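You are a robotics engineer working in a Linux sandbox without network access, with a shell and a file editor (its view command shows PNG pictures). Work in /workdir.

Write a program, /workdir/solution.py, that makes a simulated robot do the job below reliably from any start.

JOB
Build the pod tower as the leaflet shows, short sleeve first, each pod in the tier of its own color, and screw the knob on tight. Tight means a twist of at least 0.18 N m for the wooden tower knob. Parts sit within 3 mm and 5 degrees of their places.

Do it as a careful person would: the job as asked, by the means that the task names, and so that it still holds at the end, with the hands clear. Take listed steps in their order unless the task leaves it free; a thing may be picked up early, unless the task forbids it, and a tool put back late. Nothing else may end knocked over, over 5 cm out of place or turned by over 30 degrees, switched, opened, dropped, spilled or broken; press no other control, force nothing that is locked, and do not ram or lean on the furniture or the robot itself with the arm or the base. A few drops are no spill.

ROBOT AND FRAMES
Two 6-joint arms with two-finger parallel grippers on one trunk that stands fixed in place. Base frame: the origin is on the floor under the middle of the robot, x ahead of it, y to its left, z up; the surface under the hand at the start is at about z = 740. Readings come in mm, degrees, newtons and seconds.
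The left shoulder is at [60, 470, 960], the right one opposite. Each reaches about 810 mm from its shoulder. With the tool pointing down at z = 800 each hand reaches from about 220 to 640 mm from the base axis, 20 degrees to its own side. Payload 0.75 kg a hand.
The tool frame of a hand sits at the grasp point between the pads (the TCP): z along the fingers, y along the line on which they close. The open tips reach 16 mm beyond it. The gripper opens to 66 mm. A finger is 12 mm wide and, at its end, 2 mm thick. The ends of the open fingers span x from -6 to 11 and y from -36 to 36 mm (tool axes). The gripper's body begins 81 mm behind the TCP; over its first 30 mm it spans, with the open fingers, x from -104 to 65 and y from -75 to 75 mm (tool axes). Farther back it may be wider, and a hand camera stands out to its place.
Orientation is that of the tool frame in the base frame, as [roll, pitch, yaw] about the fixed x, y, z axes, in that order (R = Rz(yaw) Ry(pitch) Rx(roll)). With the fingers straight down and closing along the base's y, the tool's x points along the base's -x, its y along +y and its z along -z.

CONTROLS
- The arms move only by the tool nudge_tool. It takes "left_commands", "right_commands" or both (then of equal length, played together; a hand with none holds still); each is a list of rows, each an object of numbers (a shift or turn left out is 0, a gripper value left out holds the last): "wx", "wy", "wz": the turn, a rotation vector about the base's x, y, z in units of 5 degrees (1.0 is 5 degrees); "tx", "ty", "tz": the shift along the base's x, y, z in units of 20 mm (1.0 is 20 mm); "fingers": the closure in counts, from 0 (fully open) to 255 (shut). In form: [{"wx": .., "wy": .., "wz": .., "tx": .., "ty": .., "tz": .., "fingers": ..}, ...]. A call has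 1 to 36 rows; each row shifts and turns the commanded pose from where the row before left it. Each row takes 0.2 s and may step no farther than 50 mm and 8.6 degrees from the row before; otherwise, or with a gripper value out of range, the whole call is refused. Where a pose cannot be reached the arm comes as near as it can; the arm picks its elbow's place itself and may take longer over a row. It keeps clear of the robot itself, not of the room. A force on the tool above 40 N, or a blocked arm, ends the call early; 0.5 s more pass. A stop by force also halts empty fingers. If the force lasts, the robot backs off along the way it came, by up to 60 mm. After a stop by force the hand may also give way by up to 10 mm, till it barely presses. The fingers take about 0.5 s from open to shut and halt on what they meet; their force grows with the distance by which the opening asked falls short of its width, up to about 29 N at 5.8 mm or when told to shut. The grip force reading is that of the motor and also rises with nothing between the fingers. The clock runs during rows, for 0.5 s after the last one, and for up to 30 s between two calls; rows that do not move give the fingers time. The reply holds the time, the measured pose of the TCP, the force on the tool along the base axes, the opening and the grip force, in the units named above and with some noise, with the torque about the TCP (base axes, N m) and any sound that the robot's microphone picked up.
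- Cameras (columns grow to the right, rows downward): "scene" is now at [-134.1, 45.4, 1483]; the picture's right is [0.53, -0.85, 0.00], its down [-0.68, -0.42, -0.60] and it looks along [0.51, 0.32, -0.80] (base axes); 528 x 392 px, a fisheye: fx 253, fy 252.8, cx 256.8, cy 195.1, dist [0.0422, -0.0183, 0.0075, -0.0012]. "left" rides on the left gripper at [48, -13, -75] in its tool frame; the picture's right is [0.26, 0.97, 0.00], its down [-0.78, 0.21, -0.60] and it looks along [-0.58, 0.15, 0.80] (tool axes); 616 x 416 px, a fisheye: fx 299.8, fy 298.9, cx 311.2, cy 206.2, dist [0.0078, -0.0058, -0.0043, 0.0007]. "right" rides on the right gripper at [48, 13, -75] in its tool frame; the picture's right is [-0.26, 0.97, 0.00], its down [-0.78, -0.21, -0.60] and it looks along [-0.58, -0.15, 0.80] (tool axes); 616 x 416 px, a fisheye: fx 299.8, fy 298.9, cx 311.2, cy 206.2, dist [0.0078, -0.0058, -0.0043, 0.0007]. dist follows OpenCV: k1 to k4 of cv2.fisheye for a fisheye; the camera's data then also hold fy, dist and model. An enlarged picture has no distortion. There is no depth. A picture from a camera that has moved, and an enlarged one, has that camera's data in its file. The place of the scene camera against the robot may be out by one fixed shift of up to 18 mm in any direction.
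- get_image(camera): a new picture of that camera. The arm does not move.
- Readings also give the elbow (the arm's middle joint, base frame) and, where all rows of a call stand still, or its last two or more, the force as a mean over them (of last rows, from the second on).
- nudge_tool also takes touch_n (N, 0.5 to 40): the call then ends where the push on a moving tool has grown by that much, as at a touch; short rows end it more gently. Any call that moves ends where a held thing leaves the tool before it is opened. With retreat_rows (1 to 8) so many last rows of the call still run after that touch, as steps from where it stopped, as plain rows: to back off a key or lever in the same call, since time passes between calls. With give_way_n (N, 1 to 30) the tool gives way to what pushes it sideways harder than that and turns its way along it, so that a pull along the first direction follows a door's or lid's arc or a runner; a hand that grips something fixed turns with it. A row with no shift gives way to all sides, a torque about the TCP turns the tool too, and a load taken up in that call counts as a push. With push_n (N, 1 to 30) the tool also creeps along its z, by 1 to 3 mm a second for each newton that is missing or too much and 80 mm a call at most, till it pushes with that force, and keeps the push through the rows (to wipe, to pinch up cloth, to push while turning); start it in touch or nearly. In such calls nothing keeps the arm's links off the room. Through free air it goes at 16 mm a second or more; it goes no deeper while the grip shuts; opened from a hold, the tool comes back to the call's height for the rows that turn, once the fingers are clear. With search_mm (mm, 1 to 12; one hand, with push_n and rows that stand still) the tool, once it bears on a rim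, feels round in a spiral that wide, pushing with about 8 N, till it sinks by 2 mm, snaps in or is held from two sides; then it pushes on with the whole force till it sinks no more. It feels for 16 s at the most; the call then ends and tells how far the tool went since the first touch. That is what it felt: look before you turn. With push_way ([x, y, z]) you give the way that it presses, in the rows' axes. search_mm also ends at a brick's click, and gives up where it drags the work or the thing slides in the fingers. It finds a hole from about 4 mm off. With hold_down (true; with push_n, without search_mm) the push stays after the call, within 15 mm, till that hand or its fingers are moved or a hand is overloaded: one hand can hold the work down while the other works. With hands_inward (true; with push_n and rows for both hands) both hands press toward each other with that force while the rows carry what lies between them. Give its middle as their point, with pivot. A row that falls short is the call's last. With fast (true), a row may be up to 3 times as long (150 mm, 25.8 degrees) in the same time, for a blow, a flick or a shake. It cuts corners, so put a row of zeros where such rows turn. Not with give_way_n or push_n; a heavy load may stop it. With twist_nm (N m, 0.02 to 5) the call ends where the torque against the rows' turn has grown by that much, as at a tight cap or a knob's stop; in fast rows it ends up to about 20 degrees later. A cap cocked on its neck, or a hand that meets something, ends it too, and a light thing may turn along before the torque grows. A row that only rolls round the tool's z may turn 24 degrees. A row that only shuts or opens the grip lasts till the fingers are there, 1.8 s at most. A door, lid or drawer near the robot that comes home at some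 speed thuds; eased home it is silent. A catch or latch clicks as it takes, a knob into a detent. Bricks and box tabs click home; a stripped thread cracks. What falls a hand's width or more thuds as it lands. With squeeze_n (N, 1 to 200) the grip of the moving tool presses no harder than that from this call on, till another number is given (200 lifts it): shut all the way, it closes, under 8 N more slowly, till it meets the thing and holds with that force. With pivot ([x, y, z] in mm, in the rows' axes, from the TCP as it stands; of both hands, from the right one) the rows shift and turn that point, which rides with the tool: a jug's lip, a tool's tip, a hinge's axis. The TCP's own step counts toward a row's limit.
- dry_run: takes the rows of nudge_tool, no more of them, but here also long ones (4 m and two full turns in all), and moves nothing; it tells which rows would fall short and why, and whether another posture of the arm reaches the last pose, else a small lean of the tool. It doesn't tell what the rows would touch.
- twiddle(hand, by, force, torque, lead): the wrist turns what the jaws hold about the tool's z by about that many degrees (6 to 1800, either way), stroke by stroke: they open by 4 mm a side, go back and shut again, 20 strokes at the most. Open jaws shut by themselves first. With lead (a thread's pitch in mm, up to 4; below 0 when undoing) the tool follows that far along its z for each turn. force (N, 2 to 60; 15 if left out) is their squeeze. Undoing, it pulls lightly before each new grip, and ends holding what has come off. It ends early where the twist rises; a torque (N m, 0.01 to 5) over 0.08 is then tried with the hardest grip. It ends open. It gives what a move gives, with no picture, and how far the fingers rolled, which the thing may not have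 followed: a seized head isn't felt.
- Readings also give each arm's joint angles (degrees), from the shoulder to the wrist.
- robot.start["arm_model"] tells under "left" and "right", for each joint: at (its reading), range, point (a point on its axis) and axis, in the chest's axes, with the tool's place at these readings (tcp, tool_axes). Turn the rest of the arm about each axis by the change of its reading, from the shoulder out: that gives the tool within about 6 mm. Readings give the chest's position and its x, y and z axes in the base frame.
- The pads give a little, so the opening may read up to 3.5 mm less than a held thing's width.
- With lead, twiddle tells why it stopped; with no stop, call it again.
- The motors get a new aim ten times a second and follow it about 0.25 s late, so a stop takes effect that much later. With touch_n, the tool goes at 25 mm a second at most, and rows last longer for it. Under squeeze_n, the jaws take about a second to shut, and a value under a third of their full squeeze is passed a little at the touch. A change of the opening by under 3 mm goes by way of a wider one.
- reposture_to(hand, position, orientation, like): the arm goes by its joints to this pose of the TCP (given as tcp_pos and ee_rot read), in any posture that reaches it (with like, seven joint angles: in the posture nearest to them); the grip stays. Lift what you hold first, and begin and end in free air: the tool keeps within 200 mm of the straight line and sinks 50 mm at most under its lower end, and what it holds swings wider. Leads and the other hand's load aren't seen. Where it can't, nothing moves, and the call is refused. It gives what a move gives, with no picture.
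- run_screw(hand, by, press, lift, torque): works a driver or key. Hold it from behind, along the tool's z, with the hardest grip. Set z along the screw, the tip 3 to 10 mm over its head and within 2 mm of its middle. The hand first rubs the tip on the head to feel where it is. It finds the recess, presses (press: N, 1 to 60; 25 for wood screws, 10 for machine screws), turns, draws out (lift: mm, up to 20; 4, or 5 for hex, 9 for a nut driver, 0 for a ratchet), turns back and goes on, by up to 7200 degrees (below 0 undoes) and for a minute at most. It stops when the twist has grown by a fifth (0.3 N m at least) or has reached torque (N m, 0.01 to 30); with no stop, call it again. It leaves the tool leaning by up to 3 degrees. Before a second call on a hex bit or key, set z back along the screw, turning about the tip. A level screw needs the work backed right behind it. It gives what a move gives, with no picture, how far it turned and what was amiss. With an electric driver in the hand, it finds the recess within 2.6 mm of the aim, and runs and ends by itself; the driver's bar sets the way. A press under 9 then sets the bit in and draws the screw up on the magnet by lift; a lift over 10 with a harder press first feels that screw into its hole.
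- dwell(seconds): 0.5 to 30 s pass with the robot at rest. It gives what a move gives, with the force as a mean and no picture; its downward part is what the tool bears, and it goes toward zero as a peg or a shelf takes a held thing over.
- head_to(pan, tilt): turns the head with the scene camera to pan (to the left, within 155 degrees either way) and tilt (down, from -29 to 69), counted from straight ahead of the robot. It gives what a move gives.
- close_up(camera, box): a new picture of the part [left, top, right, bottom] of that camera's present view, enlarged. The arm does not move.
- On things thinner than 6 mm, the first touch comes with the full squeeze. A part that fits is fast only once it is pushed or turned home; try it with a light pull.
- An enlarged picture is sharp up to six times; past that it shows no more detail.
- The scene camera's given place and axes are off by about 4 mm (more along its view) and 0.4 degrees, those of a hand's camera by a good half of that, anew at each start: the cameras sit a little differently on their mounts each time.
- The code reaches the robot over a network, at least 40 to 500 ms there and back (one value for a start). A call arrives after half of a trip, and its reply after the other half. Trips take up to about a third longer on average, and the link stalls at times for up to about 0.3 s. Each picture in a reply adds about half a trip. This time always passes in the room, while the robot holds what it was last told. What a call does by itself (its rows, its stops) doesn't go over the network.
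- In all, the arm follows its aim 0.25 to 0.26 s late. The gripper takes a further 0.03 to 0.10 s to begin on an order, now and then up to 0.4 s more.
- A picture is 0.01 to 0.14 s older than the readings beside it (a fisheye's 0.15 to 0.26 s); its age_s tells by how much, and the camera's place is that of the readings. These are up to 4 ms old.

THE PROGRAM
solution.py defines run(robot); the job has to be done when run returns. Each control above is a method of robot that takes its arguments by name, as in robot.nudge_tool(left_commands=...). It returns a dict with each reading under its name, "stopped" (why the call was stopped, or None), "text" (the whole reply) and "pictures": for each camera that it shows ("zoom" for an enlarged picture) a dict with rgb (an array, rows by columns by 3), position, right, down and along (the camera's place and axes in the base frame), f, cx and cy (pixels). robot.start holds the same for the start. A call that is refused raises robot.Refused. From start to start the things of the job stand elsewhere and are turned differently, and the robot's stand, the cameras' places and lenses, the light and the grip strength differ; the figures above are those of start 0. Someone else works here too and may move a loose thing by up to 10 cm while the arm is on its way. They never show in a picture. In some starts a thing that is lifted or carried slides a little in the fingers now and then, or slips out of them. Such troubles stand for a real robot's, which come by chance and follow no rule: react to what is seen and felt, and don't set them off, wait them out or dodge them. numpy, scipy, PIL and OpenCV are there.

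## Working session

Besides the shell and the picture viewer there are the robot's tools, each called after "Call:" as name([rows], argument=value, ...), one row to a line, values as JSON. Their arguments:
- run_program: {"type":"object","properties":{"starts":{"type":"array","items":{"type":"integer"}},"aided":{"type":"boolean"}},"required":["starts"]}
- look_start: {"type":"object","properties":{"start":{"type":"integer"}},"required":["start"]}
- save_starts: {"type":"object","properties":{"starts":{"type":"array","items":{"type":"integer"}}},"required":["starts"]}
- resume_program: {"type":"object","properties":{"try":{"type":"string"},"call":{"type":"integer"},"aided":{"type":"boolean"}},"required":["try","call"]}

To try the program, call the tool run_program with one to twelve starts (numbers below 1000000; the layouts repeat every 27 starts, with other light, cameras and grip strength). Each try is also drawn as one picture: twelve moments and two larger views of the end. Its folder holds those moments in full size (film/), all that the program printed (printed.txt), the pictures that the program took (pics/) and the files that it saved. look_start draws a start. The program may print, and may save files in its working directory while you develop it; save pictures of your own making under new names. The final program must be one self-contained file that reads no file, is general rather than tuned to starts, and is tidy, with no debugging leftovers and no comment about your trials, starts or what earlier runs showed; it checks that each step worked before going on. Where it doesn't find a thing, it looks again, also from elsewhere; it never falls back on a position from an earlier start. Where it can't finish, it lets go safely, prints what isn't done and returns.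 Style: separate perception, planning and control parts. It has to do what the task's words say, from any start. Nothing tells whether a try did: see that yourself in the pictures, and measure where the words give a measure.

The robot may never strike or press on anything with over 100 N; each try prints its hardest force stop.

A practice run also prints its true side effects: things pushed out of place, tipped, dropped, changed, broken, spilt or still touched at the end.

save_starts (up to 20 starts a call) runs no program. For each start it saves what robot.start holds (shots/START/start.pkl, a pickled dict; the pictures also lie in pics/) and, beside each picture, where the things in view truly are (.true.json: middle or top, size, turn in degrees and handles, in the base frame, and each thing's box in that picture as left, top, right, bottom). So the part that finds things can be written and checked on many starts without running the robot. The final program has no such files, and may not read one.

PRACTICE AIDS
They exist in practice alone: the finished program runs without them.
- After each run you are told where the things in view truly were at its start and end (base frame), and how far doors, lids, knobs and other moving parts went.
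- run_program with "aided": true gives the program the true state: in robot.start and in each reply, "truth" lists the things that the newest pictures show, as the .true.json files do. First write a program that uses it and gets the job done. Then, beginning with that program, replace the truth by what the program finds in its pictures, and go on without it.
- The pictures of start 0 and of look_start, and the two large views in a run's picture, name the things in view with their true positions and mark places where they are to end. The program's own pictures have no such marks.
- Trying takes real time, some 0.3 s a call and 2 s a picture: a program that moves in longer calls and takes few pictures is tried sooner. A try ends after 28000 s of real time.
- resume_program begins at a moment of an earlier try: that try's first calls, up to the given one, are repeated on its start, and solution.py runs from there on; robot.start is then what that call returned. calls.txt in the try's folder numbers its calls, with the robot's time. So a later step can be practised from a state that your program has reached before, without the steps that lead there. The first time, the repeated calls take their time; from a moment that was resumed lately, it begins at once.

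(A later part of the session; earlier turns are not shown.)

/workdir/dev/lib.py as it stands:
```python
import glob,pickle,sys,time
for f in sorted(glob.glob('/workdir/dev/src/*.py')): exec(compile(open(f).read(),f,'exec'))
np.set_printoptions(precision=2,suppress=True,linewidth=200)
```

```bash
cd /workdir/dev/src; cat 55_site* 60_arm*
```

```text
# ======================================================================================
# Planning: where the tower is built, and where parts are put aside
# ======================================================================================

UPRIGHT_REACH = 550.0  # how far from its shoulder a hand can screw the knob on


@dataclass
class Site:
    """Where the foot is to stand, the parts in its way, and the hand and tool pose that drag it there."""

    pose: Pose
    swept: np.ndarray
    blockers: list
    hand: str = None
    tool: Pose = None


def present_site(world):
    return Site(world.foot.pose, footprint(world.foot.corners), [])


def spans(points):
    """The level distances from the left and the right shoulder."""
    return np.stack([norm((points - SHOULDER[hand])[..., :2]) for hand in HANDS], -1)


def drag_grip(planner, shift):
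    """The cost, hand and tool pose of the best grip on the post for dragging the foot by the shift."""
    foot = planner.world.foot
    options = [(hand, tool) for tilt in (34, 42, 50, 58) for tool in grips_at(foot, tilt) for hand in HANDS]
    bounds = np.array([sum(planner.approach_strain(hand, tool.shifted(share * shift)) for share in (0, 0.5, 1.1)) / 3
                       for hand, tool in options])
    index, cost = cheapest(bounds, lambda i: planner.approach_crowding(foot, options[i][1]))
    return (cost, None, None) if index is None else (cost, *options[index])


def choose_site(planner):
    """A site where one hand can screw the knob on and both can serve the tower, with the least to clear away."""
    world = planner.world
    foot, plate = world.foot, world.foot.pose.to_world(rounded_square(62.5, 4, 0, 16))
    places = np.r_[[foot.pose.p], lattice(range(280, 620, 15), range(-240, 241, 15), [TABLE])]
    shifts, near, far = places - foot.pose.p, spans(places).min(1), spans(places).max(1)
    moving = norm(shifts) > 0
    bounds = norm(shifts) / 250 + 1.2 * moving + (np.maximum(near - 500, 0) / 55) ** 2 + (np.maximum(far - 625, 0) / 45) ** 2
    bounds[near > UPRIGHT_REACH - 20 * moving] = np.inf
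    for knob in (part for part in world.loose if part.kind == "knob"):
        bounds += 0.8 * (spans(knob.middle)[spans(places).argmin(1)] > 570)
    inland, sites = distance_to(~world.table | (world.clutter > 0)), {}

    def further_cost(index):
        swept = np.r_[plate, plate + shifts[index]]
        sides = ConvexHull(swept[:, :2]).equations
        blockers = [part for part in world.loose
                    if moving[index] and (part.corners[:, :2] @ sides[:, :2].T + sides[:, 2]).max(1).min() < 22]
        sites[index] = Site(foot.pose.shifted(shifts[index]), footprint(swept), blockers)
        if not moving[index]:
            return 0.0
        if look_up(inland, plate + shifts[index]).min() < 30:
            return np.inf
        cost = sum(1 + 0.5 * part.shape.square for part in blockers)
        if bounds[index] + cost < best[0]:
            strain, sites[index].hand, sites[index].tool = drag_grip(planner, shifts[index])
            cost += strain / 2
            best[0] = min(best[0], bounds[index] + cost)
        return cost

    best = [np.inf]
    return sites.get(cheapest(bounds, further_cost)[0])


def free_spots(world, part, site):
    """Seats on the open table for a part, the handiest first."""
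    others = world.without(part)
    taken = np.any([~world.table, world.clutter > 0, site.swept, *(footprint(p.corners) for p in others.parts)], axis=0)
    spots = lattice(range(260, 700, 20), range(-600, 601, 20), [TABLE])
    elbow_room = np.minimum(look_up(distance_to(taken), spots), look_up(distance_to(site.swept), spots) - 20) - part.shape.radius
    near, main = spans(spots).min(1), spans(spots)[:, spans(site.pose.p).argmin()]
    behind = (spots[:, 0] > site.pose.p[0]) & (abs(spots[:, 1] - 1.3 * site.pose.p[1]) < 120)
    cost = (np.maximum(45 - elbow_room, 0) / 25) ** 2 + norm(spots - part.middle) / 700 + 1.5 * behind
    cost += (np.maximum(abs(near - 420) - 80, 0) / 70) ** 2 + np.maximum(main - 530, 0) / (20 if part.kind == "knob" else 500)
    cost[elbow_room < 14] = np.inf
    for _ in range(45):
        if np.isinf(cost).all():
            break
        spot = spots[cost.argmin()]
        cost[norm(spots - spot) < 50] = np.inf
        yield spot


def table_seats(spot, rest, drop=6):
    turns = range(0, 90, 15) if rest.lean < 5 else range(0, 360, 30)
    return [Seat(Pose(spot, rz(angle)) @ rest, LIFT, drop, "table") for angle in turns]


def readiness(planner, part, site):
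    """A test of whether the part could go straight from a pose to the tower when its turn has come."""
    later = planner.given(planner.world.without(part).ahead(part.kind, site.pose))
    seats = tower_seats(later.world)
    return lambda pose: later.transfer([part.at(pose)], seats, enough=4) is not None


def plan_relay(planner, part, site):
    """A transfer that stands the part on a free spot from which it can go to the tower."""
    ready = readiness(planner, part, site)
    for spot in free_spots(planner.world, part, site):
        seats = table_seats(spot, Pose())
        plan = planner.transfer([part], seats, 1.0)
        if plan and ready(plan.placing.seat.pose):
            return plan
        seats = [seat for seat in seats if plan and part.shape.square and ready(seat.pose)]
        if seats and (plan := planner.transfer([part], seats, 1.0)):
            return plan
    return None


def plan_standing(planner, part, site):
    """A transfer that stands the part on any free spot."""
    return first(planner.transfer([part], table_seats(spot, Pose()), 1.0) for spot in free_spots(planner.world, part, site))


def plan_laying(planner, part, site):
    """A transfer that lays a fallen part on its side in such a way that it can be stood up from there."""
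    cleared = planner.given(planner.world.without(part))
    rests = sorted((rest for rest in part.shape.rests() if 5 < rest.lean < 120), key=lambda rest: rest.lean)
    for spot, rest in itertools.product(itertools.islice(free_spots(planner.world, part, site), 12), rests):
        shoulder = SHOULDER[HANDS[spans(spot).argmin()]]
        for seat in sorted(table_seats(spot, rest, 14), key=lambda s: s.pose.R[:, 2] @ (spot - shoulder))[:5]:
            plan = planner.transfer([part], [seat], 1.0)
            if plan and cleared.transfer([part.at(seat.pose)], table_seats(spot, Pose()), 4):
                return plan
    return None


def plan_nearing(planner, part, site):
    """A transfer that takes a part which can't go straight to the tower one step nearer to that."""
    plan = plan_relay(planner, part, site) if part.pose.lean < 125 or part.shape.two_way else None
    if plan is None and 5 < part.pose.lean < 125:
        plan = plan_standing(planner, part, site)
    if plan is None and part.pose.lean > 5:
        plan = plan_laying(planner, part, site)
    return plan


def plan_making_room(planner, part, site):
    """A transfer that takes away another loose part which keeps the part from being brought to the tower."""
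    world = planner.world
    others = [other for other in world.loose if other is not part]
    for other in sorted(others, key=lambda other: norm(other.middle - part.middle) + norm(other.middle - site.pose.p)):
        freed = planner.given(world.without(other))
        plan = freed.transfer([part], tower_seats(world), 4) or plan_nearing(freed, part, site)
        if plan:
            needed = np.any([footprint(ring(part.shape.radius + 50) + p) for p in (part.middle, plan.placing.goal.p)], axis=0)
            if plan := plan_standing(planner, other, replace(site, swept=site.swept | needed)):
                return plan
    return None


def plan_setting_down(planner, hand, load, site):
    """A placing that puts a held part on a free spot: upright, or else in any way that it can rest."""
    for drop, rest in itertools.product((6, 25), sorted(load.shape.rests(), key=lambda rest: rest.lean)):
        for spot in free_spots(planner.world, load.at(Pose(site.pose.p)), site):
            if placing := planner.placing(hand, load.shape, load.pose.inv(), table_seats(spot, rest, drop)):
                return placing
    return None

# ======================================================================================
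# Control: moving the soft arms
# ======================================================================================

TOUCH = 12.0  # N


def eased(seconds):
    """Shares of the way at the end of each row, for a soft start and stop."""
    count = max(1, int(np.ceil(seconds / 0.2)))
    if count < 3:
        return np.arange(1, count + 1) / count
    steps = np.r_[0.3, 0.7, np.ones(count - 1), 0.7, 0.3, 0.1]
    return np.cumsum(steps) / steps.sum()


class Arm:
    """Drives one arm along joint paths, making up for the lag that weight and friction cause."""

    def __init__(self, robot, hand):
        self.robot, self.hand = robot, hand
        self.model = ArmModel(hand)
        self.slack = np.zeros(6)  # how far the joints' aims lie from where they would rest without friction
        self.load = None  # the held part, in the tool's frame
        self.note(robot.start)

    def note(self, reply):
        self.reply = reply
        axes = Rotation.from_euler("xyz", reply[self.hand + "_ee_rot"], degrees=True).as_matrix()
        told = np.delete(reply[self.hand + "_joint angles"], 2)
        solved = inverse(self.hand, Pose(reply[self.hand + "_tcp_pos"], axes))
        self.q = solved if abs(solved - told).max() < 1 else told
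        self.opening = reply[self.hand + "_grip_width"]
        self.twist = reply[self.hand + "_ft_torque"][2]

    @property
    def tool(self):
        return self.model.tool(self.q)

    def sag(self, q):
        """How far the joints' aims lie above the readings under the arm's own weight."""
        elbow, wrist, tool = arm_points(self.hand, q)
        out = rz(-SIDE[self.hand] * q[0])[:, 0]
        hand = wrist + 0.4 * (tool.p - wrist)
        levers = np.array([wrist - SHOULDER[self.hand], hand - elbow]) @ out / 1000
        return np.array([0, -2.6 * levers[0], -1.5 * levers[1], 0, 0, 0])

    def play(self, q):
        """How far a moving joint lags behind its aim; the shoulder's friction grows with its load."""
        return np.array([0.12, max(0.3, -0.55 * self.sag(q)[1]), 0.33, 0.07, 0.07, 0.0])

    def rows_along(self, path):
        """Rows that take the readings through the path, and the joints' aims and slack after them."""
        aim = self.q + self.sag(self.q) + self.slack
        pose, before, rows = forward(self.hand, aim), self.q, []
        slack = np.clip(self.slack, -self.play(self.q), self.play(self.q))
        for q in path:
            moving = abs(q - before) > 0.04
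            slack = np.where(moving, self.play(q) * np.sign(q - before), slack)
            aim = q + self.sag(q) + slack
            ahead = forward(self.hand, aim)
            shift, spin = ahead.p - pose.p, turn_of(ahead.R @ pose.R.T)
            parts = int(max(norm(shift) / 48, norm(spin) / 8.2)) + 1
            values = np.r_[shift / 20, spin / 5] / parts
            rows += [dict(zip(("tx", "ty", "tz", "wx", "wy", "wz"), values.tolist())) for _ in range(parts)]
            before, pose = np.where(moving, q, before), ahead
        return rows, aim, slack

    def follow(self, path, rest=0, contact=False, **options):
        """Runs along a joint path; tells whether it got through without a stop."""
        if not np.isfinite(path).all():
            return False
        rows, aim, slack = self.rows_along(path)
        rows += [{"tx": 0.0} for _ in range(rest)]
        before = self.q
        for begin in range(0, len(rows), 36):
            self.note(self.robot.nudge_tool(**{self.hand + "_commands": rows[begin:begin + 36]}, **options))
            if self.reply["stopped"] or any("out of reach" in key for key in self.reply):
                self.slack = np.zeros(6)
                return False
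        self.slack = aim - self.q - self.sag(self.q)
        if not contact:
            dragged = (abs(self.q - before) > 0.12) & ((self.q - before) * slack > 0)
            self.slack = np.where(dragged, slack, np.clip(self.slack, -self.play(self.q), self.play(self.q)))
        return True

    def swing(self, corners, speed=200.0):
        """Goes through a list of joint angles along straight lines in joint space."""
        path = []
        for a, b in zip([self.q, *corners], corners):
            places = np.array([forward(self.hand, q).p for q in np.linspace(a, b, 7)])
            seconds = max(norm(np.diff(places, axis=0)).sum() / speed, abs(b - a).max() / (0.18 * speed))
            path += [a + share * (b - a) for share in eased(seconds) if seconds > 0]
        return self.follow(path, rest=1)

    def line(self, goal, speed=80.0, **options):
        """Takes the tool along a straight line to a true pose."""
        start = self.tool
        seconds = max(norm(goal.p - start.p) / speed, norm(turn_of(goal.R @ start.R.T)) / (0.25 * speed))
        return self.follow([self.model.joints(start.toward(goal, share)) for share in eased(seconds)], **options)

    def haul(self, goal):
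        """Drags something heavy to a pose, leading the soft joints by as much as they have fallen short."""
        lead = np.zeros(6)
        for _ in range(4):
            start = self.tool
            shares = eased(max(norm(goal.p - start.p) / 40, 1.0))
            path = [self.model.joints(start.toward(goal, share)) + min(row / 4, 1) * lead for row, share in enumerate(shares, 1)]
            if not self.follow(path, contact=True) or norm(goal.p - self.tool.p) < 8:
                break
            lead = np.clip(lead + 0.9 * (self.model.joints(goal) - self.q), -8, 8)

    def miss(self, goal, point):
        """The way from a point of the tool to where it is with the tool at the goal."""
        return goal.to_world(point) - self.tool.to_world(point)

    def steer(self, miss, point, drop=0.0):
        """Lowers the wrist, and takes a point of the tool sideways by the wrist's own joints, which stick least."""
        wrist = self.tool.to_world([0, 0, -WRIST_TO_TCP])
        swing = np.degrees(0.9 * np.cross(UP, miss) / (self.tool.to_world(point) - wrist)[2])
        return self.follow([self.model.joints(nudge(Pose(wrist), [0, 0, -drop, *swing]) @ self.tool)])

    def settle(self, goal, point, tolerance):
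        """Corrects the pose until the readings put that point of the tool at the goal, or at least near it."""
        for _ in range(9):
            miss, crooked = self.miss(goal, point), norm(turn_of(goal.R @ self.tool.R.T))
            roughly = norm(miss[:2]) < 3 and abs(miss[2]) < 1.7 and crooked < 1.8
            if roughly and norm(miss[:2]) < tolerance:
                return True
            if not (self.steer(miss, point) if roughly else self.line(goal, 25)):
                return False
        miss, crooked = self.miss(goal, point), norm(turn_of(goal.R @ self.tool.R.T))
        return norm(miss[:2]) < 2 * tolerance and abs(miss[2]) < 3.2 and crooked < 4

    def glide(self, goal, point, tolerance, steps=10):
        """Brings a point of the tool down to the goal in short steps, so that no big joint has to turn back."""
        for step in range(steps + 1):
            miss = self.miss(goal, point)
            if norm(miss[:2]) < tolerance * (1 + step / steps) and miss[2] > -1:
                return True
            if step == steps or norm(miss[:2]) > 7 or not self.steer(miss, point, np.clip(-miss[2], 0, 3)):
                break
        return False

    def lower(self, goal, allowance):
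        """Goes down gently to a pose, or till it meets something; tells whether it got to within the allowance."""
        for beyond in (0, 4, 7):
            free = self.line(goal.shifted(-beyond * UP), 25, contact=True, touch_n=TOUCH)
            if self.tool.p[2] - goal.p[2] < allowance:
                return True
            if not free:
                break
        return False

    def relax(self):
        """Stops pushing against whatever the hand touches."""
        self.follow([self.q])

    def fingers(self, opening):
        count = float(np.clip(255 * (1 - opening / FULL_OPENING), 0, 255))
        self.note(self.robot.nudge_tool(**{self.hand + "_commands": [{"fingers": count}]}))
```

```bash
cd /workdir/dev/src; cat 70_build*
```

```text
# ======================================================================================
# Control: the steps of the job
# ======================================================================================

PARK = {hand: inverse(hand, Pose([280, 540 * SIDE[hand], 1080], TOOL_DOWN)) for hand in HANDS}
TIGHT = 0.3  # N m at the wrist, beyond its own friction
MOST_SKEW = 2.5  # how far a full tier may be turned against the foot


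class Setback(Exception):
    """A step didn't work; the robot may look and try again."""


class Stuck(Exception):
    """The job can't be finished."""


def lower_end(load, tool):
    """The middle of a held part's lower face, in the tool's frame."""
    ends = load.pose.to_world([[0, 0, 0], [0, 0, load.shape.height]])
    return ends[tool.to_world(ends)[:, 2].argmin()]


def holding(arm, goal, height=0.0):
    """The tool's pose that holds the arm's load at a height over the goal."""
    return goal.shifted(height * UP) @ arm.load.pose.inv()


class Builder:
    def __init__(self, robot):
        self.arms = {hand: Arm(robot, hand) for hand in HANDS}
        self.eyes = Eyes(robot)
        self.world = self.planner = self.site = None
        self.margin = 50.0  # the room that is kept when travelling
        self.setbacks = 0  # since the tower last grew
        self.sought = set()  # the missing kinds that have been searched for
        self.straightenings = 0
        self.tight = False

    def believe(self, world):
        self.world = world
        self.planner = Planner(world, {hand: arm.model for hand, arm in self.arms.items()}, self.setbacks)

    @property
    def loads(self):
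        return [arm.load for arm in self.arms.values() if arm.load]

    # ---- Moving -----------------------------------------------------------------------

    def require(self, arm, worked, what):
        """Raises a setback if the hand has lost its load or a move didn't work."""
        if arm.load and arm.opening < arm.load.shape.width - 7:
            kind, arm.load = arm.load.kind, None
            raise Setback(f"the {kind} slipped out of the fingers")
        if not worked:
            raise Setback(f"could not {what}")

    def travel(self, arm, q):
        self.require(arm, np.isfinite(q).all(), "reach the next pose")
        corners = self.planner.route(arm.hand, arm.q, q, arm.opening, arm.load, self.margin)
        self.require(arm, arm.swing(corners), "move freely")

    def park(self, but=None):
        for arm in self.arms.values():
            for _ in range(3):
                if arm.hand != but and abs(arm.q - PARK[arm.hand]).max() > 5:
                    with suppress(Setback):
                        self.travel(arm, PARK[arm.hand])

    # ---- Looking ----------------------------------------------------------------------

    def set_up(self):
        """Clears the view, finds the parts and learns the arms' errors."""
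        for hand, arm in self.arms.items():
            arm.swing([raised(hand, arm.q, 1080), PARK[hand]])
        self.eyes.face_table()
        self.believe(first_world(self.eyes.scene()))
        pods = [part for part in self.world.loose if part.kind.endswith("pod")]
        if len(pods) < 4:
            raise Stuck("too few pods are in view")
        calibration = Calibration(self.eyes.scene(anew=False).camera, pods)
        shots = [(arm, camera) for arm in self.arms.values() for camera in self.calibrate(arm, calibration, pods)]
        self.eyes.correction, self.margin = calibration.unpack(calibration.values)[1], 25.0
        self.believe(first_world(self.eyes.scene(), [arm.model.locate(camera) for arm, camera in shots]))

    def calibrate(self, arm, calibration, pods):
        """Looks at the pods from varied postures; gives the pictures that were of use."""
        region = distance_to(np.any([footprint(pod.corners) for pod in pods], axis=0)) < 70
        postures = varied_lookouts(self.planner, arm.hand, self.eyes.lenses[arm.hand], calibration.lids)
        cameras = []
        for q in itertools.islice(postures, 14):
            with suppress(Setback):
                self.travel(arm, q)
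                view = self.eyes.hand(arm)
                seen = find_parts(view, [pod.kind for pod in pods], region, spread=(8, 8, 8, 2, 2, 5))
                cameras += [view.camera] * calibration.add(arm.hand, view.camera, seen)
                for hand, model in calibration.unpack(calibration.values)[0].items():
                    self.arms[hand].model = model
            if len(cameras) == 7:
                break
        self.believe(self.world)
        self.park()
        if len(cameras) < 4:
            raise Stuck(f"the {arm.hand} hand's camera doesn't find the pods")
        return cameras

    def survey(self):
        """Clears the view and brings the world up to date, checking what was put on the tower last."""
        self.park()
        world = first(updated_world(self.eyes.scene(), self.world, self.loads) for _ in range(3))
        if world is None:
            raise Stuck("the tower is not to be seen")
        if len(world.tower) > len(self.world.tower):
            self.setbacks = 0
        self.sought &= set(world.missing())
        self.believe(world)

    def seek(self, kind):
        """Searches with the hands' cameras, first where the scene camera can't see or saw something strange."""
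        view, points = self.eyes.scene(anew=False), level_points(10 * CELL)
        hidden = sample(view.covered_by(self.world.parts).astype(np.float32), view.camera.project(points)) > 0.5
        odds = 0.05 + hidden + (distance_to(self.world.clutter > 0) < 20)[::10, ::10]
        table = self.world.table[::10, ::10]
        for hand, q in itertools.islice(searching_lookouts(self.planner, self.eyes.lenses, points[table], odds[table]), 10):
            self.park(but=hand)
            self.travel(self.arms[hand], q)
            world = search_table(self.eyes.hand(self.arms[hand]), self.world, self.loads, BY_HAND)
            if world.missing().count(kind) < self.world.missing().count(kind):
                self.believe(world)
                return self.park()
        raise Setback(f"could not find the {kind}")

    def check_load(self, arm, also=np.zeros((0, 3))):
        """Measures how the part lies in the fingers; gives the view, which also shows the given points."""
        load = arm.load.moved(arm.tool)
        view = self.eyes.hand(arm, np.r_[load.corners, also] if load.shape.radius < 20 else None)
        load, match = sight_load(view, arm.tool, arm.load)
        self.require(arm, match > FAIR_MATCH, f"make out the {load.kind} in the fingers")
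        arm.load = load
        return view.behind([load.moved(arm.tool)])

    def take_aim(self, arm, placing):
        """Hovers over the seat and measures the load and the tower; gives the goal as the hand's camera sees it."""
        seat, views = placing.seat, []
        hover = holding(arm, placing.goal, seat.entry)
        if seat.on == "table":
            self.travel(arm, arm.model.joints(hover))
            self.check_load(arm)
            return placing.goal
        top = np.r_[ring(30, 0), ring(30, -50)] + self.world.tip
        for peek in self.planner.peeks(arm.hand, hover, arm.load, self.eyes.lenses[arm.hand]) * (seat.on != "tier"):
            self.travel(arm, arm.model.joints(peek))
            views.append(self.eyes.hand(arm, top).behind([arm.load.moved(arm.tool)]))
        self.travel(arm, arm.model.joints(hover))
        views.append(self.check_load(arm, top))
        motion, match = sight_tower([view.behind(self.world.loose) for view in views], self.world, seat.bearer)
        self.require(arm, match > FAIR_MATCH, "find the tower where it was")
        return motion @ placing.goal

    # ---- Handling ---------------------------------------------------------------------

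    def close_on(self, arm, part, grip):
        """Looks at a part from close by, moves in and grips it; gives the part as it was seen."""
        arm.fingers(wide_open(part.shape))
        self.travel(arm, arm.model.joints(backed_off(part.pose @ grip)))
        seen, match = sight_part(self.eyes.hand(arm).behind(self.world.without(part).parts), part)
        if match < FAIR_MATCH:
            if part in self.world.loose:
                self.believe(self.world.without(part))
            raise Setback(f"the {part.kind} is no longer where it was")
        tool = seen.pose @ grip
        reached = arm.line(tool.toward(backed_off(tool), 0.12), 60) and arm.settle(tool, PADS, 1.0)
        if reached:
            arm.fingers(0)
        if not reached or not -7 < arm.opening - part.shape.width < 2 + 4 * part.shape.square:
            self.let_go(arm, part.shape, backed_off(arm.tool))
            raise Setback(f"could not grip the {part.kind}")
        return seen

    def let_go(self, arm, shape, retreat):
        arm.relax()
        arm.fingers(just_open(shape))
        arm.load = None
        arm.line(retreat)

    def pick(self, plan):
        arm, tip = self.arms[plan.placing.hand], self.world.tip
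        seen = self.close_on(arm, plan.part, plan.grip)
        self.believe(self.world.without(plan.part))
        arm.load = seen.moved(arm.tool.inv())
        arm.load.pose.p[1] -= arm.load.middle[1]
        on_post = norm((seen.middle - tip)[:2]) < 8
        lift = tip[2] + HOVER - seen.pose.p[2] if on_post else LIFT
        self.require(arm, arm.line(arm.tool.shifted(lift * UP), contact=on_post), f"lift the {seen.kind}")

    def place(self, placing):
        """Takes the held part to its seat and leaves it there."""
        arm, seat = self.arms[placing.hand], placing.seat
        part = Part(arm.load.kind, seat.pose)
        goal = self.take_aim(arm, placing)
        release = self.planner.release_for(arm.hand, part.shape, holding(arm, placing.goal), seat)
        self.require(arm, release is not None, f"seat the {part.kind} as it now lies in the fingers")
        hover = holding(arm, goal, seat.entry)
        try:
            if seat.on == "table":
                self.set_down(arm, goal, release)
            elif seat.on == "tier":
                self.sink_pod(arm, goal, release, self.world.skew(seat.bearer))
            else:
                self.thread(arm, goal, seat.entry - HOVER)
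                if seat.on == "post":
                    self.slide_down(arm, holding(arm, goal, release))
                else:
                    self.catch_thread(arm, goal.shifted((seat.entry - HOVER) * UP).p)
        except Setback:
            arm.line(arm.tool.shifted((hover.p[2] - arm.tool.p[2]) * UP), 50, contact=True)
            raise
        if seat.on == "thread":
            self.turn_knob(arm, arm.load.moved(arm.tool))
        else:
            self.let_go(arm, part.shape, arm.tool.shifted((hover.p[2] - arm.tool.p[2]) * UP))
        self.believe(replace(self.world, loose=self.world.loose + [part]) if seat.on == "table"
                     else replace(self.world, unsure=[part]))

    def set_down(self, arm, goal, release):
        lined_up = arm.settle(holding(arm, goal, release + 20), arm.load.middle, 2.5)
        self.require(arm, lined_up and arm.lower(holding(arm, goal, release - 1), 2.5), f"set the {arm.load.kind} down")

    def sink_pod(self, arm, goal, release, skew):
        """Lowers a pod into its hole, drawing a tier that is turned against the foot straight with it."""
        middle = arm.load.middle
        self.require(arm, arm.settle(holding(arm, goal, POD_BODY + 8), middle, 1.5), "line up the pod")
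        straight = nudge(self.world.foot.pose, [0, 0, 0, 0, 0, -np.clip(1.2 * skew, -6, 6)])
        low = holding(arm, Pose(straight.to_world(goal.p), goal.R), release)
        self.require(arm, arm.lower(low.shifted(6 * UP), 5), "lower the pod into its hole")
        arm.glide(low, middle, 0.6, steps=4)
        self.require(arm, arm.tool.p[2] < low.p[2] + 8, "lower the pod into its hole")

    def thread(self, arm, goal, tip):
        """Slips the held part's hole over the stud, whose tip is that high over the goal."""
        load, hole = arm.load, lower_end(arm.load, arm.tool)
        lined_up = arm.line(holding(arm, goal, tip + 11), 25) and arm.glide(holding(arm, goal, tip + 3), hole, load.shape.aim)
        self.require(arm, lined_up, f"line up the {load.kind}")
        way = arm.miss(holding(arm, goal, tip - (5 if load.kind == "knob" else 9)), hole)[2]
        self.require(arm, arm.lower(arm.tool.shifted(way * UP), 4.5), f"get the {load.kind} over the stud")
        self.check_load(arm)
        self.require(arm, norm(lower_end(arm.load, arm.tool) - hole) < 4, f"get the {load.kind} over the stud")

    def slide_down(self, arm, low):
        """Takes a threaded part down the post, easing it back and a little aside where it binds."""
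        for aside in [np.zeros(3), *ring(1.0, count=4)]:
            if arm.lower(low.shifted(aside), 6):
                return
            self.require(arm, arm.line(arm.tool.shifted(5 * UP), 25, contact=True), f"free the {arm.load.kind}")
        self.require(arm, False, f"slide the {arm.load.kind} down the post")

    def drag(self, site):
        """Slides the foot to the site by its post."""
        arm, foot = self.arms[site.hand], self.world.foot
        self.close_on(arm, foot, foot.pose.inv() @ site.tool)
        start = arm.tool
        arm.haul(start.shifted(site.pose.p - foot.pose.p + UP))
        moved = (arm.tool.p - start.p) * [1, 1, 0]
        arm.relax()
        arm.fingers(wide_open(foot.shape))
        arm.line(backed_off(arm.tool))
        self.believe(replace(self.world, tower=[part.moved(Pose(moved)) for part in self.world.tower]))

    # ---- The knob ---------------------------------------------------------------------

    def stroke(self, arm, axis):
        """Turns the gripped knob as far as the wrist goes; tells whether it turned freely all the way."""
        start, angle = arm.tool, STROKE + arm.q[5] * SIDE[arm.hand]
        shares = np.linspace(0, 1, int(abs(angle) / 8) + 2)[1:]
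        path = [arm.model.joints(nudge(Pose(axis), [0, 0, -3 - s, 0, 0, -angle * s]) @ start) for s in shares]
        return arm.follow(path, contact=True, twist_nm=0.2)

    def catch_thread(self, arm, tip):
        """Gives the knob its first turn, and checks that the stud has drawn it in."""
        self.stroke(arm, tip)
        self.check_load(arm)
        self.require(arm, arm.load.moved(arm.tool).pose.p[2] < tip[2] - 4, "catch the thread with the knob")

    def tighten(self, arm, friction):
        """Leans on the knob by degrees; tells whether the twist has grown to tight."""
        for lead in (3, 4, 5, 5.5, 6, 6, 6.5, 6.5, 7, 7, 7, 7):
            if arm.q[5] * SIDE[arm.hand] < -STROKE - 5:
                break
            arm.follow([arm.q - [0, 0, 0, 0, 0, lead * SIDE[arm.hand]]], rest=2, contact=True)
            if arm.twist > TIGHT + friction:
                arm.follow([], rest=2, contact=True)
                if arm.twist > TIGHT + friction - 0.04:
                    return True
        return False

    def turn_knob(self, arm, knob):
        """Screws the knob down, stroke by stroke, until it is tight; starts at it and ends over it."""
        shape, frictions = knob.shape, [0.04]
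        for _ in range(16):
            arm.relax()
            arm.fingers(just_open(shape) + 3)
            arm.load = None
            arm.swing([np.r_[arm.q[:5], STROKE * SIDE[arm.hand]]], 400)
            knob, match = sight_part(self.eyes.hand(arm), knob.at(Pose(knob.pose.p)))
            grip = Pose(knob.pose.p + (shape.pinch + PADS[2]) * UP, tool_axes(arm.tool.yaw + 180, 0))
            if match < FAIR_MATCH or not arm.settle(grip, PADS, 1.0):
                break
            arm.fingers(0)
            if self.stroke(arm, knob.pose.p):
                frictions.append(arm.twist)
            elif self.tighten(arm, np.clip(np.median(frictions), 0, 0.1)):
                self.tight = True
                break
        self.let_go(arm, shape, arm.tool.shifted(40 * UP))

    def resume_knob(self):
        """Goes back to a knob that is on the stud but not yet tight."""
        knob = self.world.tower[-1]
        self.believe(replace(self.world.without(knob), unsure=[knob]))
        arm = self.arms[HANDS[spans(knob.pose.p).argmin()]]
        over = Pose(knob.pose.p + (knob.shape.pinch + PADS[2] + 40) * UP, TOOL_DOWN)
        arm.fingers(wide_open(knob.shape))
        self.travel(arm, np.r_[arm.model.joints(over)[:5], STROKE * SIDE[arm.hand]])
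        self.require(arm, arm.line(Pose(over.p - 40 * UP, arm.tool.R), 40), "reach the knob")
        self.turn_knob(arm, knob)

    # ---- The whole job ----------------------------------------------------------------

    def move(self, plan, what):
        if plan is None:
            raise Setback(f"found no way to {what}")
        self.pick(plan)
        self.place(plan.placing)

    def unload(self, arm, to_tower):
        """Places a part that is still in the hand: on the tower if it may and can go there, else on the table."""
        placing = to_tower and self.planner.placing(arm.hand, arm.load.shape, arm.load.pose.inv(), tower_seats(self.world))
        placing = placing or plan_setting_down(self.planner, arm.hand, arm.load, self.site or present_site(self.world))
        if placing is None:
            raise Stuck(f"found no place to put the {arm.load.kind} down")
        self.place(placing)

    def prepare(self):
        """Takes one step toward a site with all parts within reach of it; tells whether one was needed."""
        self.site = site = choose_site(self.planner)
        if site is None:
            raise Stuck("found no site within reach for the tower")
        if site.blockers:
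            plans = (way(self.planner, part, site) for way in (plan_nearing, plan_standing) for part in site.blockers)
            self.move(first(plans), "clear the tower's site")
        elif site.hand:
            self.drag(site)
        else:
            plan = first(plan_nearing(self.planner, part, site) for part in self.world.loose
                         if not readiness(self.planner, part, site)(part.pose))
            if plan is None:
                self.site = None
                return False
            self.move(plan, "hand a part over")
        return True

    def straighten(self, tier):
        """Takes a pod out of a tier that is turned against the foot, and draws the tier straight by putting it back."""
        self.straightenings += 1
        worlds = [replace(self.world.without(pod), loose=[pod, *self.world.loose]) for pod in layer_of(tier, self.world.tower)[1:]]
        plans = [(self.planner.given(world).transfer(world.loose[:1], tower_seats(world)), world) for world in worlds]
        plan, world = min(plans, key=lambda option: option[0].cost if option[0] else np.inf)
        if plan:
            self.believe(world)
            self.move(plan, f"straighten the {tier.kind}")

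    def fetch(self, kind):
        """Brings a part of the kind to the tower, or at least a step nearer to it."""
        if all(part.kind != kind for part in self.world.loose):
            self.seek(kind)
        parts = [part for part in self.world.loose if part.kind == kind]
        detours = (way(self.planner, part, present_site(self.world))
                   for way in (plan_nearing, plan_making_room, plan_standing) for part in parts)
        self.move(self.planner.transfer(parts, tower_seats(self.world)) or first(detours), f"move the {kind}")

    def next_step(self):
        """Does the one thing that is needed next."""
        world = self.world
        if not world.tower:
            return self.seek("foot")
        kind, _ = world.open_seats()
        for arm in self.arms.values():
            if arm.load:
                return self.unload(arm, arm.load.kind == kind and self.site is None and self.setbacks % 3)
        if kind is None:
            return self.resume_knob()
        if unsought := set(world.missing()) - self.sought:
            self.sought |= {min(unsought)}
            return self.seek(min(unsought))
        if len(world.tower) == 1 and self.prepare():
            return None
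        top = world.tower[-1]
        if top.kind.endswith("pod") and kind != top.kind and self.straightenings < 4:
            tier = layer_of(top, world.tower)[0]
            if abs(world.skew(tier)) > MOST_SKEW:
                return self.straighten(tier)
        return self.fetch(kind)

    def build(self):
        self.set_up()
        for _ in range(80):
            if self.tight and len(self.world.tower) == len(ALL_KINDS):
                return
            try:
                self.next_step()
            except Setback as setback:
                print(f"Setback: {setback}.")
                self.setbacks += 1
                if self.setbacks > 7:
                    raise Stuck(str(setback)) from setback
            self.survey()
        raise Stuck("too many steps were needed")

    def give_up(self):
        """Puts down whatever is held and withdraws; gives the steps that aren't done."""
        if self.world is None:
            return ["all"]
        for arm in self.arms.values():
            for _ in range(3):
                with suppress(Setback, Stuck):
                    if arm.load:
                        self.unload(arm, False)
            if arm.load:
                above = arm.tool
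                arm.lower(above.shifted((TABLE - arm.load.moved(above).corners[:, 2].min()) * UP), 2)
                self.let_go(arm, arm.load.shape, above)
        self.park()
        placed = Counter(part.kind for part in self.world.tower)
        return [kind for kind, _, seats in STEPS if placed[kind] < len(seats)] + ["tightening the knob"] * (not self.tight)


def run(robot):
    builder = Builder(robot)
    try:
        builder.build()
        print("The tower is built and the knob is tight.")
    except (Stuck, robot.Refused) as reason:
        print(f"Stopped: {reason}. Not done: {', '.join(builder.give_up())}.")
```

```bash
cd /workdir; cat mk.sh; cat dev/dbg.py; cat dev/dl.py; cat /tmp/ed.py; ls; ls dev; nproc; free -g
```

```text
#!/bin/bash
# mk.sh [extra python line]  -> development solution ; mk.sh final -> plain
cd /workdir
if [ "$1" = final ]; then cat dev/src/*.py > solution.py; else cat dev/src/*.py dev/dbg.py > solution.py; echo "$1" >> solution.py; fi
python -c "import ast;ast.parse(open('solution.py').read())" && wc -l solution.py


# ---------------- development wrapper ----------------
import pickle, time, traceback, os
np.set_printoptions(precision=1, suppress=True, linewidth=220)
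NM={'pod tower foot':'foot','short spacer sleeve':'short sleeve','long spacer sleeve':'long sleeve','red tower tier':'red tier','green tower tier':'green tier','dark roast pod':'red pod','decaf pod':'green pod','brass ferrule':'ferrule','wooden tower knob':'knob'}
class D: fumble=None; fumbles=0; n=0; t=0; truth={}; f=None; depth=0; b=None; last=None; dumps=0; t0=time.time()
def log(*a):
    if D.f is None: D.f=open('log.txt','w')
    print('%4d %5.0f '%(D.n,D.t)+'  '*D.depth+' '.join(str(x) for x in a),file=D.f,flush=True)
class Proxy:
    def __init__(s,r): s.r=r; s.start=r.start; s.Refused=r.Refused; D.last=r.start
    def __getattr__(s,name):
        f=getattr(s.r,name)
        def g(**kw):
            drop=False
            if name=='nudge_tool' and D.fumble is not None and D.b:
                key=[k for k in kw if k.endswith('_commands')][0]; rows=kw[key]; arm=D.b.arms[key[:-9]]
                if arm.load and len(rows)>6 and len(kw)==1:
                    if D.fumble<len(rows):
                        k=min(D.fumble,29); rows=[dict(x) for x in rows[:k+2]]; rows[k]['fingers']=float(max(0,255*(1-(arm.load.shape.width+22)/66)))
                        kw={key:rows+[{'tx':0.}]*3+[{'fingers':255.}]}; drop=True; D.fumble=None
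                    else: D.fumble-=len(rows)
            try: r=f(**kw)
            except s.r.Refused as e:
                log('REFUSED',name,e); raise
            if D.t>LIMIT: raise Stuck('dev time limit')
            D.n+=1; D.t=r.get('t',D.t); D.last=r
            if 'truth' in r and r.get('pictures'): D.truth=r['truth']
            if drop: r['stopped']='FUMBLE at %s'%np.array(r[arm.hand+'_tcp_pos'])
            if r.get('stopped'): log('STOP',r['stopped'])
            for k in r:
                if 'reach' in k or 'sound' in k or 'heard' in k: log('NOTE',k,r[k])
            return r
        return g
def tr(kind,near):
    c=[t for t in (D.truth or []) if NM.get(t['name'])==kind]
    if not c: return None
    return min(c,key=lambda t:norm(np.array(t['centre'])-near))
def cmp(part):
    t=tr(part.kind,part.middle)
    if t is None: return ''
    d=part.middle-np.array(t['centre'])
    if part.kind=='foot': d[2]=0
    if part.kind=='foot': d=(part.pose.to_world([0,0,POST_TOP])-[*t['centre'][:2],909])
    return 'err %s'%d+(' yaw %.1f'%wrap(part.pose.yaw-t['yaw'],90) if part.shape.square else '')+(' lean %.1f/%.0f'%(part.pose.lean,t.get('tilt',0)) if part.pose.lean>0.5 or t.get('tilt') else '')
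def show(x):
    if isinstance(x,Arm): return x.hand
    if isinstance(x,Part): return '%s@%s'%(x.kind,x.pose.p)
    if isinstance(x,Pose): return 'P%s t%.0f'%(x.p,180-x.lean)
    if isinstance(x,Transfer): return 'T(%s tilt%.0f cost%.1f %s)'%(show(x.part),180-(x.part.pose@x.grip).lean,x.cost,show(x.placing))
    if isinstance(x,Placing): return 'Pl(%s %s %s rel%d)'%(x.hand,x.seat.on,x.goal.p,x.release)
    if isinstance(x,Site): return 'Site(%s %s %s)'%(x.pose.p,x.hand,[p.kind for p in x.blockers])
    if isinstance(x,(list,tuple)): return '['+' '.join(show(y) for y in x[:4])+']'
    if isinstance(x,(float,np.floating)): return '%.2f'%x
    if isinstance(x,np.ndarray) and x.size<9: return str(x)
    if isinstance(x,(str,int,bool,np.bool_,type(None))): return str(x)
    return type(x).__name__
def trace(owner,name,after=None,enter=True):
    f=getattr(owner,name) if owner else globals()[name]
    def g(*a,**k):
        args=a[1:] if owner and owner is not Arm else a
        head=name+' '+(' '.join(show(x) for x in args) if enter else show(args[1]) if name=='sight_part' else '')
        if enter: log(head)
        D.depth+=1; c=time.process_time()
        try: r=f(*a,**k)
        finally: D.depth-=1
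        t=after and after(a,r); c=time.process_time()-c
        if t is not None and t is not False and t is not np.False_: log('=>' if enter else head+' =>',t,'(%.0fs)'%c if c>2 else '')
        return r
    if owner: setattr(owner,name,g)
    else: globals()[name]=g
def dump(name,obj):
    pickle.dump(obj,open('%s_%04d.pkl'%(name,D.n),'wb'))
def lite(v): return (v.camera,[(p.kind,p.pose,None if p.kind!='fingers' else p.shape) for p in v.screens])
def flat(parts): return [(p.kind,p.pose) for p in parts]
def after_survey(a,r):
    b=a[0]; w=b.world
    s='tower %d loose %d missing %s'%(len(w.tower),len(w.loose),w.missing(b.loads))
    if D.truth and w.tower:
        s+=' | foot '+cmp(w.foot)+' skews %s'%['%.1f/%s'%(w.skew(p),tr(p.kind,p.middle) and tr('foot',p.middle) and wrap(tr(p.kind,p.middle)['yaw']-tr('foot',p.middle)['yaw'],90)) for p in w.tower[1:] if p.shape.square]
        bad=[(p.kind,cmp(p)) for p in w.loose if tr(p.kind,p.middle) and norm(p.middle-tr(p.kind,p.middle)['centre'])>10]
        if bad: s+=' | BAD %s'%bad
        for k in set(w.missing(b.loads)): s+=' | TRUE %s %s'%(k,[(t['centre'],t.get('tilt')) for t in D.truth if NM.get(t['name'])==k and all(norm(p.middle-t['centre'])>12 for p in w.parts if p.kind==k)])
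        s+=''.join(' | FALLEN %s lean %.0f'%(show(p),p.pose.lean) for p in w.loose if p.pose.lean>5)
    save_state(b)
    return s
def save_state(b):
    w=b.world
    st=dict(n=D.n,models={h:a.model.__dict__ for h,a in b.arms.items()},corr=b.eyes.correction,tower=flat(w.tower),loose=flat(w.loose),table=np.packbits(w.table),shape=w.table.shape,
        strangers=w.strangers,truth=D.truth,clutter=(w.clutter/20).astype(np.uint8),loads={h:(a.load and (a.load.kind,a.load.pose)) for h,a in b.arms.items()},
        misc={k:v for k,v in b.__dict__.items() if isinstance(v,(int,float,bool,np.bool_))})
    import gzip; gzip.open('state_%04d.pkl.gz'%D.n,'wb',compresslevel=1).write(pickle.dumps(plain(st)))
def plain(x):
    if isinstance(x,Pose): return ('POSE',x.p,x.R)
    if isinstance(x,Part): return ('PART',x.kind,plain(x.pose),[s.corners for s in x.shape.solids] if x.kind=='fingers' else None)
    if isinstance(x,Camera): return ('CAM',plain(x.__dict__))
    if isinstance(x,Sight): return ('VIEW',plain(x.camera),plain(x.screens))
    if isinstance(x,World): return ('WORLD',x.table,(x.clutter/20).astype(np.uint8),plain(x.tower),plain(x.loose))
    if isinstance(x,dict): return {k:plain(v) for k,v in x.items()}
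    if isinstance(x,list): return [plain(v) for v in x]
    if isinstance(x,tuple): return tuple(plain(v) for v in x)
    return x
def unplain(x):
    if isinstance(x,tuple) and x and isinstance(x[0],str):
        if x[0]=='POSE': return Pose(x[1],x[2])
        if x[0]=='PART':
            if x[3] is None: return Part(x[1],unplain(x[2]))
            return fingers_at(unplain(x[2]),2*abs(x[3][0][:,1]).min()-(len(x[3])>2))
        if x[0]=='CAM':
            c=Camera.__new__(Camera); c.__dict__.update(unplain(x[1])); return c
        if x[0]=='VIEW': return View(unplain(x[1]),unplain(x[2]))
        if x[0]=='WORLD': return World(x[1],x[2].astype(np.float32)*20,x[2]>0,unplain(x[3]),unplain(x[4]))
    if isinstance(x,dict): return {k:unplain(v) for k,v in x.items()}
    if isinstance(x,list): return [unplain(v) for v in x]
    if isinstance(x,tuple): return tuple(unplain(v) for v in x)
    return x
def keep(name,a,r):
    if KEEP: pickle.dump(plain((a,r,D.truth)),open('%s_%04d.pkl'%(name,D.n),'wb'))
    return ''
FUMBLE={}; MAXF=5; LIMIT=2200; KEEP=True; MOVES=[]
def install():
    for n in ('pick','place','drag','turn_knob','seek','resume_knob','catch_thread'):
        if hasattr(Builder,n): trace(Builder,n)
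    trace(Builder,'survey',after_survey,False); trace(Builder,'set_up',after_survey,False)
    for n in ('stroke','tighten'): trace(Builder,n,lambda a,r:'%s twist %.2f q5 %.0f z %.1f'%(r,a[1].twist,a[1].q[5],a[1].tool.p[2]),False)
    trace(Arm,'settle',lambda a,r:'%s miss %s'%(r,-a[0].miss(a[1],a[2])),False)
    trace(Arm,'glide',lambda a,r:'%s miss %s'%(r,-a[0].miss(a[1],a[2])),False)
    trace(Arm,'lower',lambda a,r:'%s miss %s F %s'%(r,a[0].tool.p-a[1].p,a[0].reply[a[0].hand+'_ft_force']),False)
    trace(Arm,'fingers',lambda a,r:a[1]==0 and a[0].opening,False)
    trace(None,'choose_site',lambda a,r:show(r),False)
    trace(None,'sight_part',lambda a,r:'%.2f moved %s %s'%(r[1],r[0].pose.p-a[1].pose.p,cmp(r[0]))+keep('part',a,r),False)
    trace(None,'sight_load',lambda a,r:'%.2f moved %s turned %s %s'%(r[1],r[0].middle-a[2].middle,turn_of(r[0].pose.R@a[2].pose.R.T),cmp(r[0].moved(a[1])))+keep('load',a,r),False)
    trace(None,'sight_tower',lambda a,r:'%.2f tip moved %s yaw %.1f %s'%(r[1],r[0].to_world(a[1].tip)-a[1].tip,r[0].yaw,cmp(a[2].moved(r[0])))+keep('tower',a,r),False)
    trace(None,'seating',lambda a,r:r[1]>0.4 and '%.2f moved %s yaw %.1f %s'%(r[1],r[0].pose.p-a[2].pose.p,wrap(r[0].pose.yaw-a[2].pose.yaw,90),cmp(r[0])),False)
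    pk=Builder.pick
    def pick(s,plan):
        D.fumble=None; pk(s,plan)
        rng=np.random.default_rng(int(abs(s.arms['left'].q[0])*1e4+D.n))
        if rng.random()<FUMBLE.get(plan.part.kind.split()[-1],0) and plan.part.pose.lean<5 and D.fumbles<MAXF: D.fumble=int(rng.integers(2,45)); D.fumbles+=1
    Builder.pick=pick
    for n in ('plan_nearing','plan_making_room','plan_standing','plan_setting_down'): trace(None,n,lambda a,r:show(r),False)
    trace(Builder,'straighten'); trace(Arm,'haul',lambda a,r:'miss %s'%(a[0].tool.p-a[1].p),False)
    fo=Arm.follow
    def follow(s,path,rest=0,contact=False,**o):
        if not np.isfinite(path).all(): log('NAN PATH'); return False
        q0=s.q; _,aim,slack=s.rows_along(path); r=fo(s,path,rest,contact,**o)
        if len(path)==1 and contact and rest==2 or len(path)==0: log('creep q5 %.1f twist %.2f'%(s.q[5],s.twist))
        MOVES.append((D.n,s.hand,q0,np.array(path),aim,slack,s.q,contact,s.load and s.load.kind,rest,r,s.reply[s.hand+'_ft_force'],s.reply[s.hand+'_ft_torque'])); return r
    Arm.follow=follow
    init=Builder.__init__
    def new(s,*a): init(s,*a); D.b=s
    Builder.__init__=new
    si=Setback.__init__
    def sinit(s,*a): si(s,*a); log('SETBACK',*a)
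    Setback.__init__=sinit
def load_state(b,path):
    import gzip; st=unplain(pickle.loads(gzip.open(path).read())); D.n=st['n']
    for h,a in b.arms.items():
        a.model.__dict__.update(st['models'][h]); a.load=st['loads'][h] and Part(*st['loads'][h])
    b.eyes.correction=st['corr']; b.__dict__.update(st['misc'])
    b.believe(World(np.unpackbits(st['table'])[:np.prod(st['shape'])].reshape(st['shape'])>0,st['clutter'].astype(np.float32)*20,st.get('strangers',st['clutter']>0),[Part(*p) for p in st['tower']],[Part(*p) for p in st['loose']]))
    return st
RESUME=None
_run=run
def run(robot):
    install()
    if RESUME:
        def set_up(b): b.eyes.face_table(); load_state(b,RESUME); b.eyes.scene()
        Builder.set_up=set_up
    try: _run(Proxy(robot))
    except Exception:
        log(traceback.format_exc()); print(traceback.format_exc()[-700:])
    pickle.dump(MOVES,open('moves.pkl','wb'))
    import resource; log('END real %.0f cpu %.0f mem %d'%(time.time()-D.t0,time.process_time(),resource.getrusage(0).ru_maxrss//1024))
exec(open('/workdir/dev/lib.py').read())
exec(open('/workdir/dev/dbg.py').read().split("RESUME=None")[0])
def ld(f): return unplain(pickle.load(open(f,'rb')))
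def over(view,sets,k=2,crop=None):
    im=cv2.resize(np.clip((view.camera.rgb/255.)**0.7*255,0,255).astype(np.uint8),None,fx=k,fy=k,interpolation=cv2.INTER_CUBIC)
    allp=[]
    for parts,col in sets:
        px=view.edges(parts)[1]; allp.append(px)
        for u in px: cv2.circle(im,tuple((((u+0.5)*k-0.5)*16).astype(int).tolist()),18,col,-1,cv2.LINE_AA,4)
    if crop:
        px=np.concatenate(allp)*k; c=(px.min(0)+px.max(0))/2; h=int(np.ptp(px,axis=0).max()/2+crop)
        im=cv2.getRectSubPix(im,(2*h,2*h),tuple(c.tolist()))
    return im
def sheet(ims,ncol,w,out='/tmp/o.png'):
    ims=[cv2.resize(i,(w,int(w*i.shape[0]/i.shape[1])),interpolation=cv2.INTER_AREA) for i in ims]; h=max(i.shape[0] for i in ims)
    S=np.zeros((h*((len(ims)+ncol-1)//ncol),w*ncol,3),np.uint8)
    for n,i in enumerate(ims): S[n//ncol*h:n//ncol*h+i.shape[0],n%ncol*w:n%ncol*w+w]=i
    cv2.imwrite(out,S[...,::-1])
def label(im,t):
    s=im.shape[1]/400; cv2.putText(im,t,(5,int(18*s)),0,0.55*s,(255,255,0),max(1,int(s)),cv2.LINE_AA); return im
import json,gzip,os
def pic(f):
    d=json.load(open(f[:-4]+'.json')); d['rgb']=cv2.imread(f)[...,::-1].copy(); return d
def state(run,n):
    st=unplain(pickle.loads(gzip.open('/workdir/runs/%s/state_%04d.pkl.gz'%(run,n)).read()))
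    st['world']=World(np.unpackbits(st['table'])[:np.prod(st['shape'])].reshape(st['shape'])>0,st['clutter'].astype(np.float32)*20,st.get('strangers',st['clutter']>0),[Part(*p) for p in st['tower']],[Part(*p) for p in st['loose']])
    ms={}
    for h in HANDS: ms[h]=ArmModel(h); ms[h].__dict__.update(st['models'][h])
    st['models']=ms
    return st
def states(run): return sorted(int(f[-11:-7]) for f in glob.glob('/workdir/runs/%s/state_*'%run))
def scene_at(run,n):
    """the mosaic of the survey that ended with state n"""
    fs=sorted(glob.glob('/workdir/runs/%s/pics/*_zoom.png'%run),key=lambda f:int(os.path.basename(f).split('_')[0]))
    fs=[f for f in fs if json.load(open(f[:-4]+'.json'))['position'][2]>1400]
    k=states(run).index(n)+1; whole=sorted(glob.glob('/workdir/runs/%s/pics/*_scene.png'%run))[1]
    c=state(run,n)['corr']; cams=[Camera(pic(f)) for f in [whole]+fs[3*k:3*k+3]]
    return View(mosaic([t.at(c@t.told) for t in cams]))
def plot_world(w,out='/tmp/o.png',marks=()):
    im=np.where(w.table[...,None],np.uint8([110,130,150]),np.uint8([40,40,40])); im=np.where((w.clutter>0)[...,None],np.uint8([200,200,200]),im)
    col={'red':(200,40,40),'green':(40,160,60),'dark':(0,0,0),'steel':(220,220,255),'brass':(240,200,0),'wood':(150,90,30)}
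    for p in w.parts: im[footprint(p.corners)]=col[p.shape.paint]
    im=cv2.resize(im,None,fx=2,fy=2,interpolation=cv2.INTER_NEAREST)
    for m,c in marks: cv2.circle(im,tuple((cell_of(m)*2).astype(int).tolist()),3,c,-1)
    if out: cv2.imwrite(out,im[...,::-1])
    return im
def sub(f,a,b):
    f='/workdir/dev/src/'+f if not f.startswith('/') else f
    s=open(f).read(); assert s.count(a)==1,(f,s.count(a),a[:80]); open(f,'w').write(s.replace(a,b))
def between(f,a,b,new):
    f='/workdir/dev/src/'+f if not f.startswith('/') else f
    s=open(f).read(); i=s.index(a); j=len(s) if b is None else s.index(b,i); open(f,'w').write(s[:i]+new+s[j:])
dev
lst.py
m1.png
m2.png
m3.png
mk.sh
mont.py
pics
runs
shots
solution.py
start0
tile.py
an1.py
an2.py
an3.py
an4.py
base.py
cal22.py
dbg.py
dl.py
e1.py
e2.py
e3.py
e4.py
lib.py
src
v1.py
v10.py
v2.py
v3.py
v4.py
v5.py
v6.py
v7.py
v8.py
v9.py
x1.py
x2.py
x3.py
x4.py
x5.py
2
               total        used        free      shared  buff/cache   available
Mem:               3           0           3           0           0           3
Swap:              0           0           0
```

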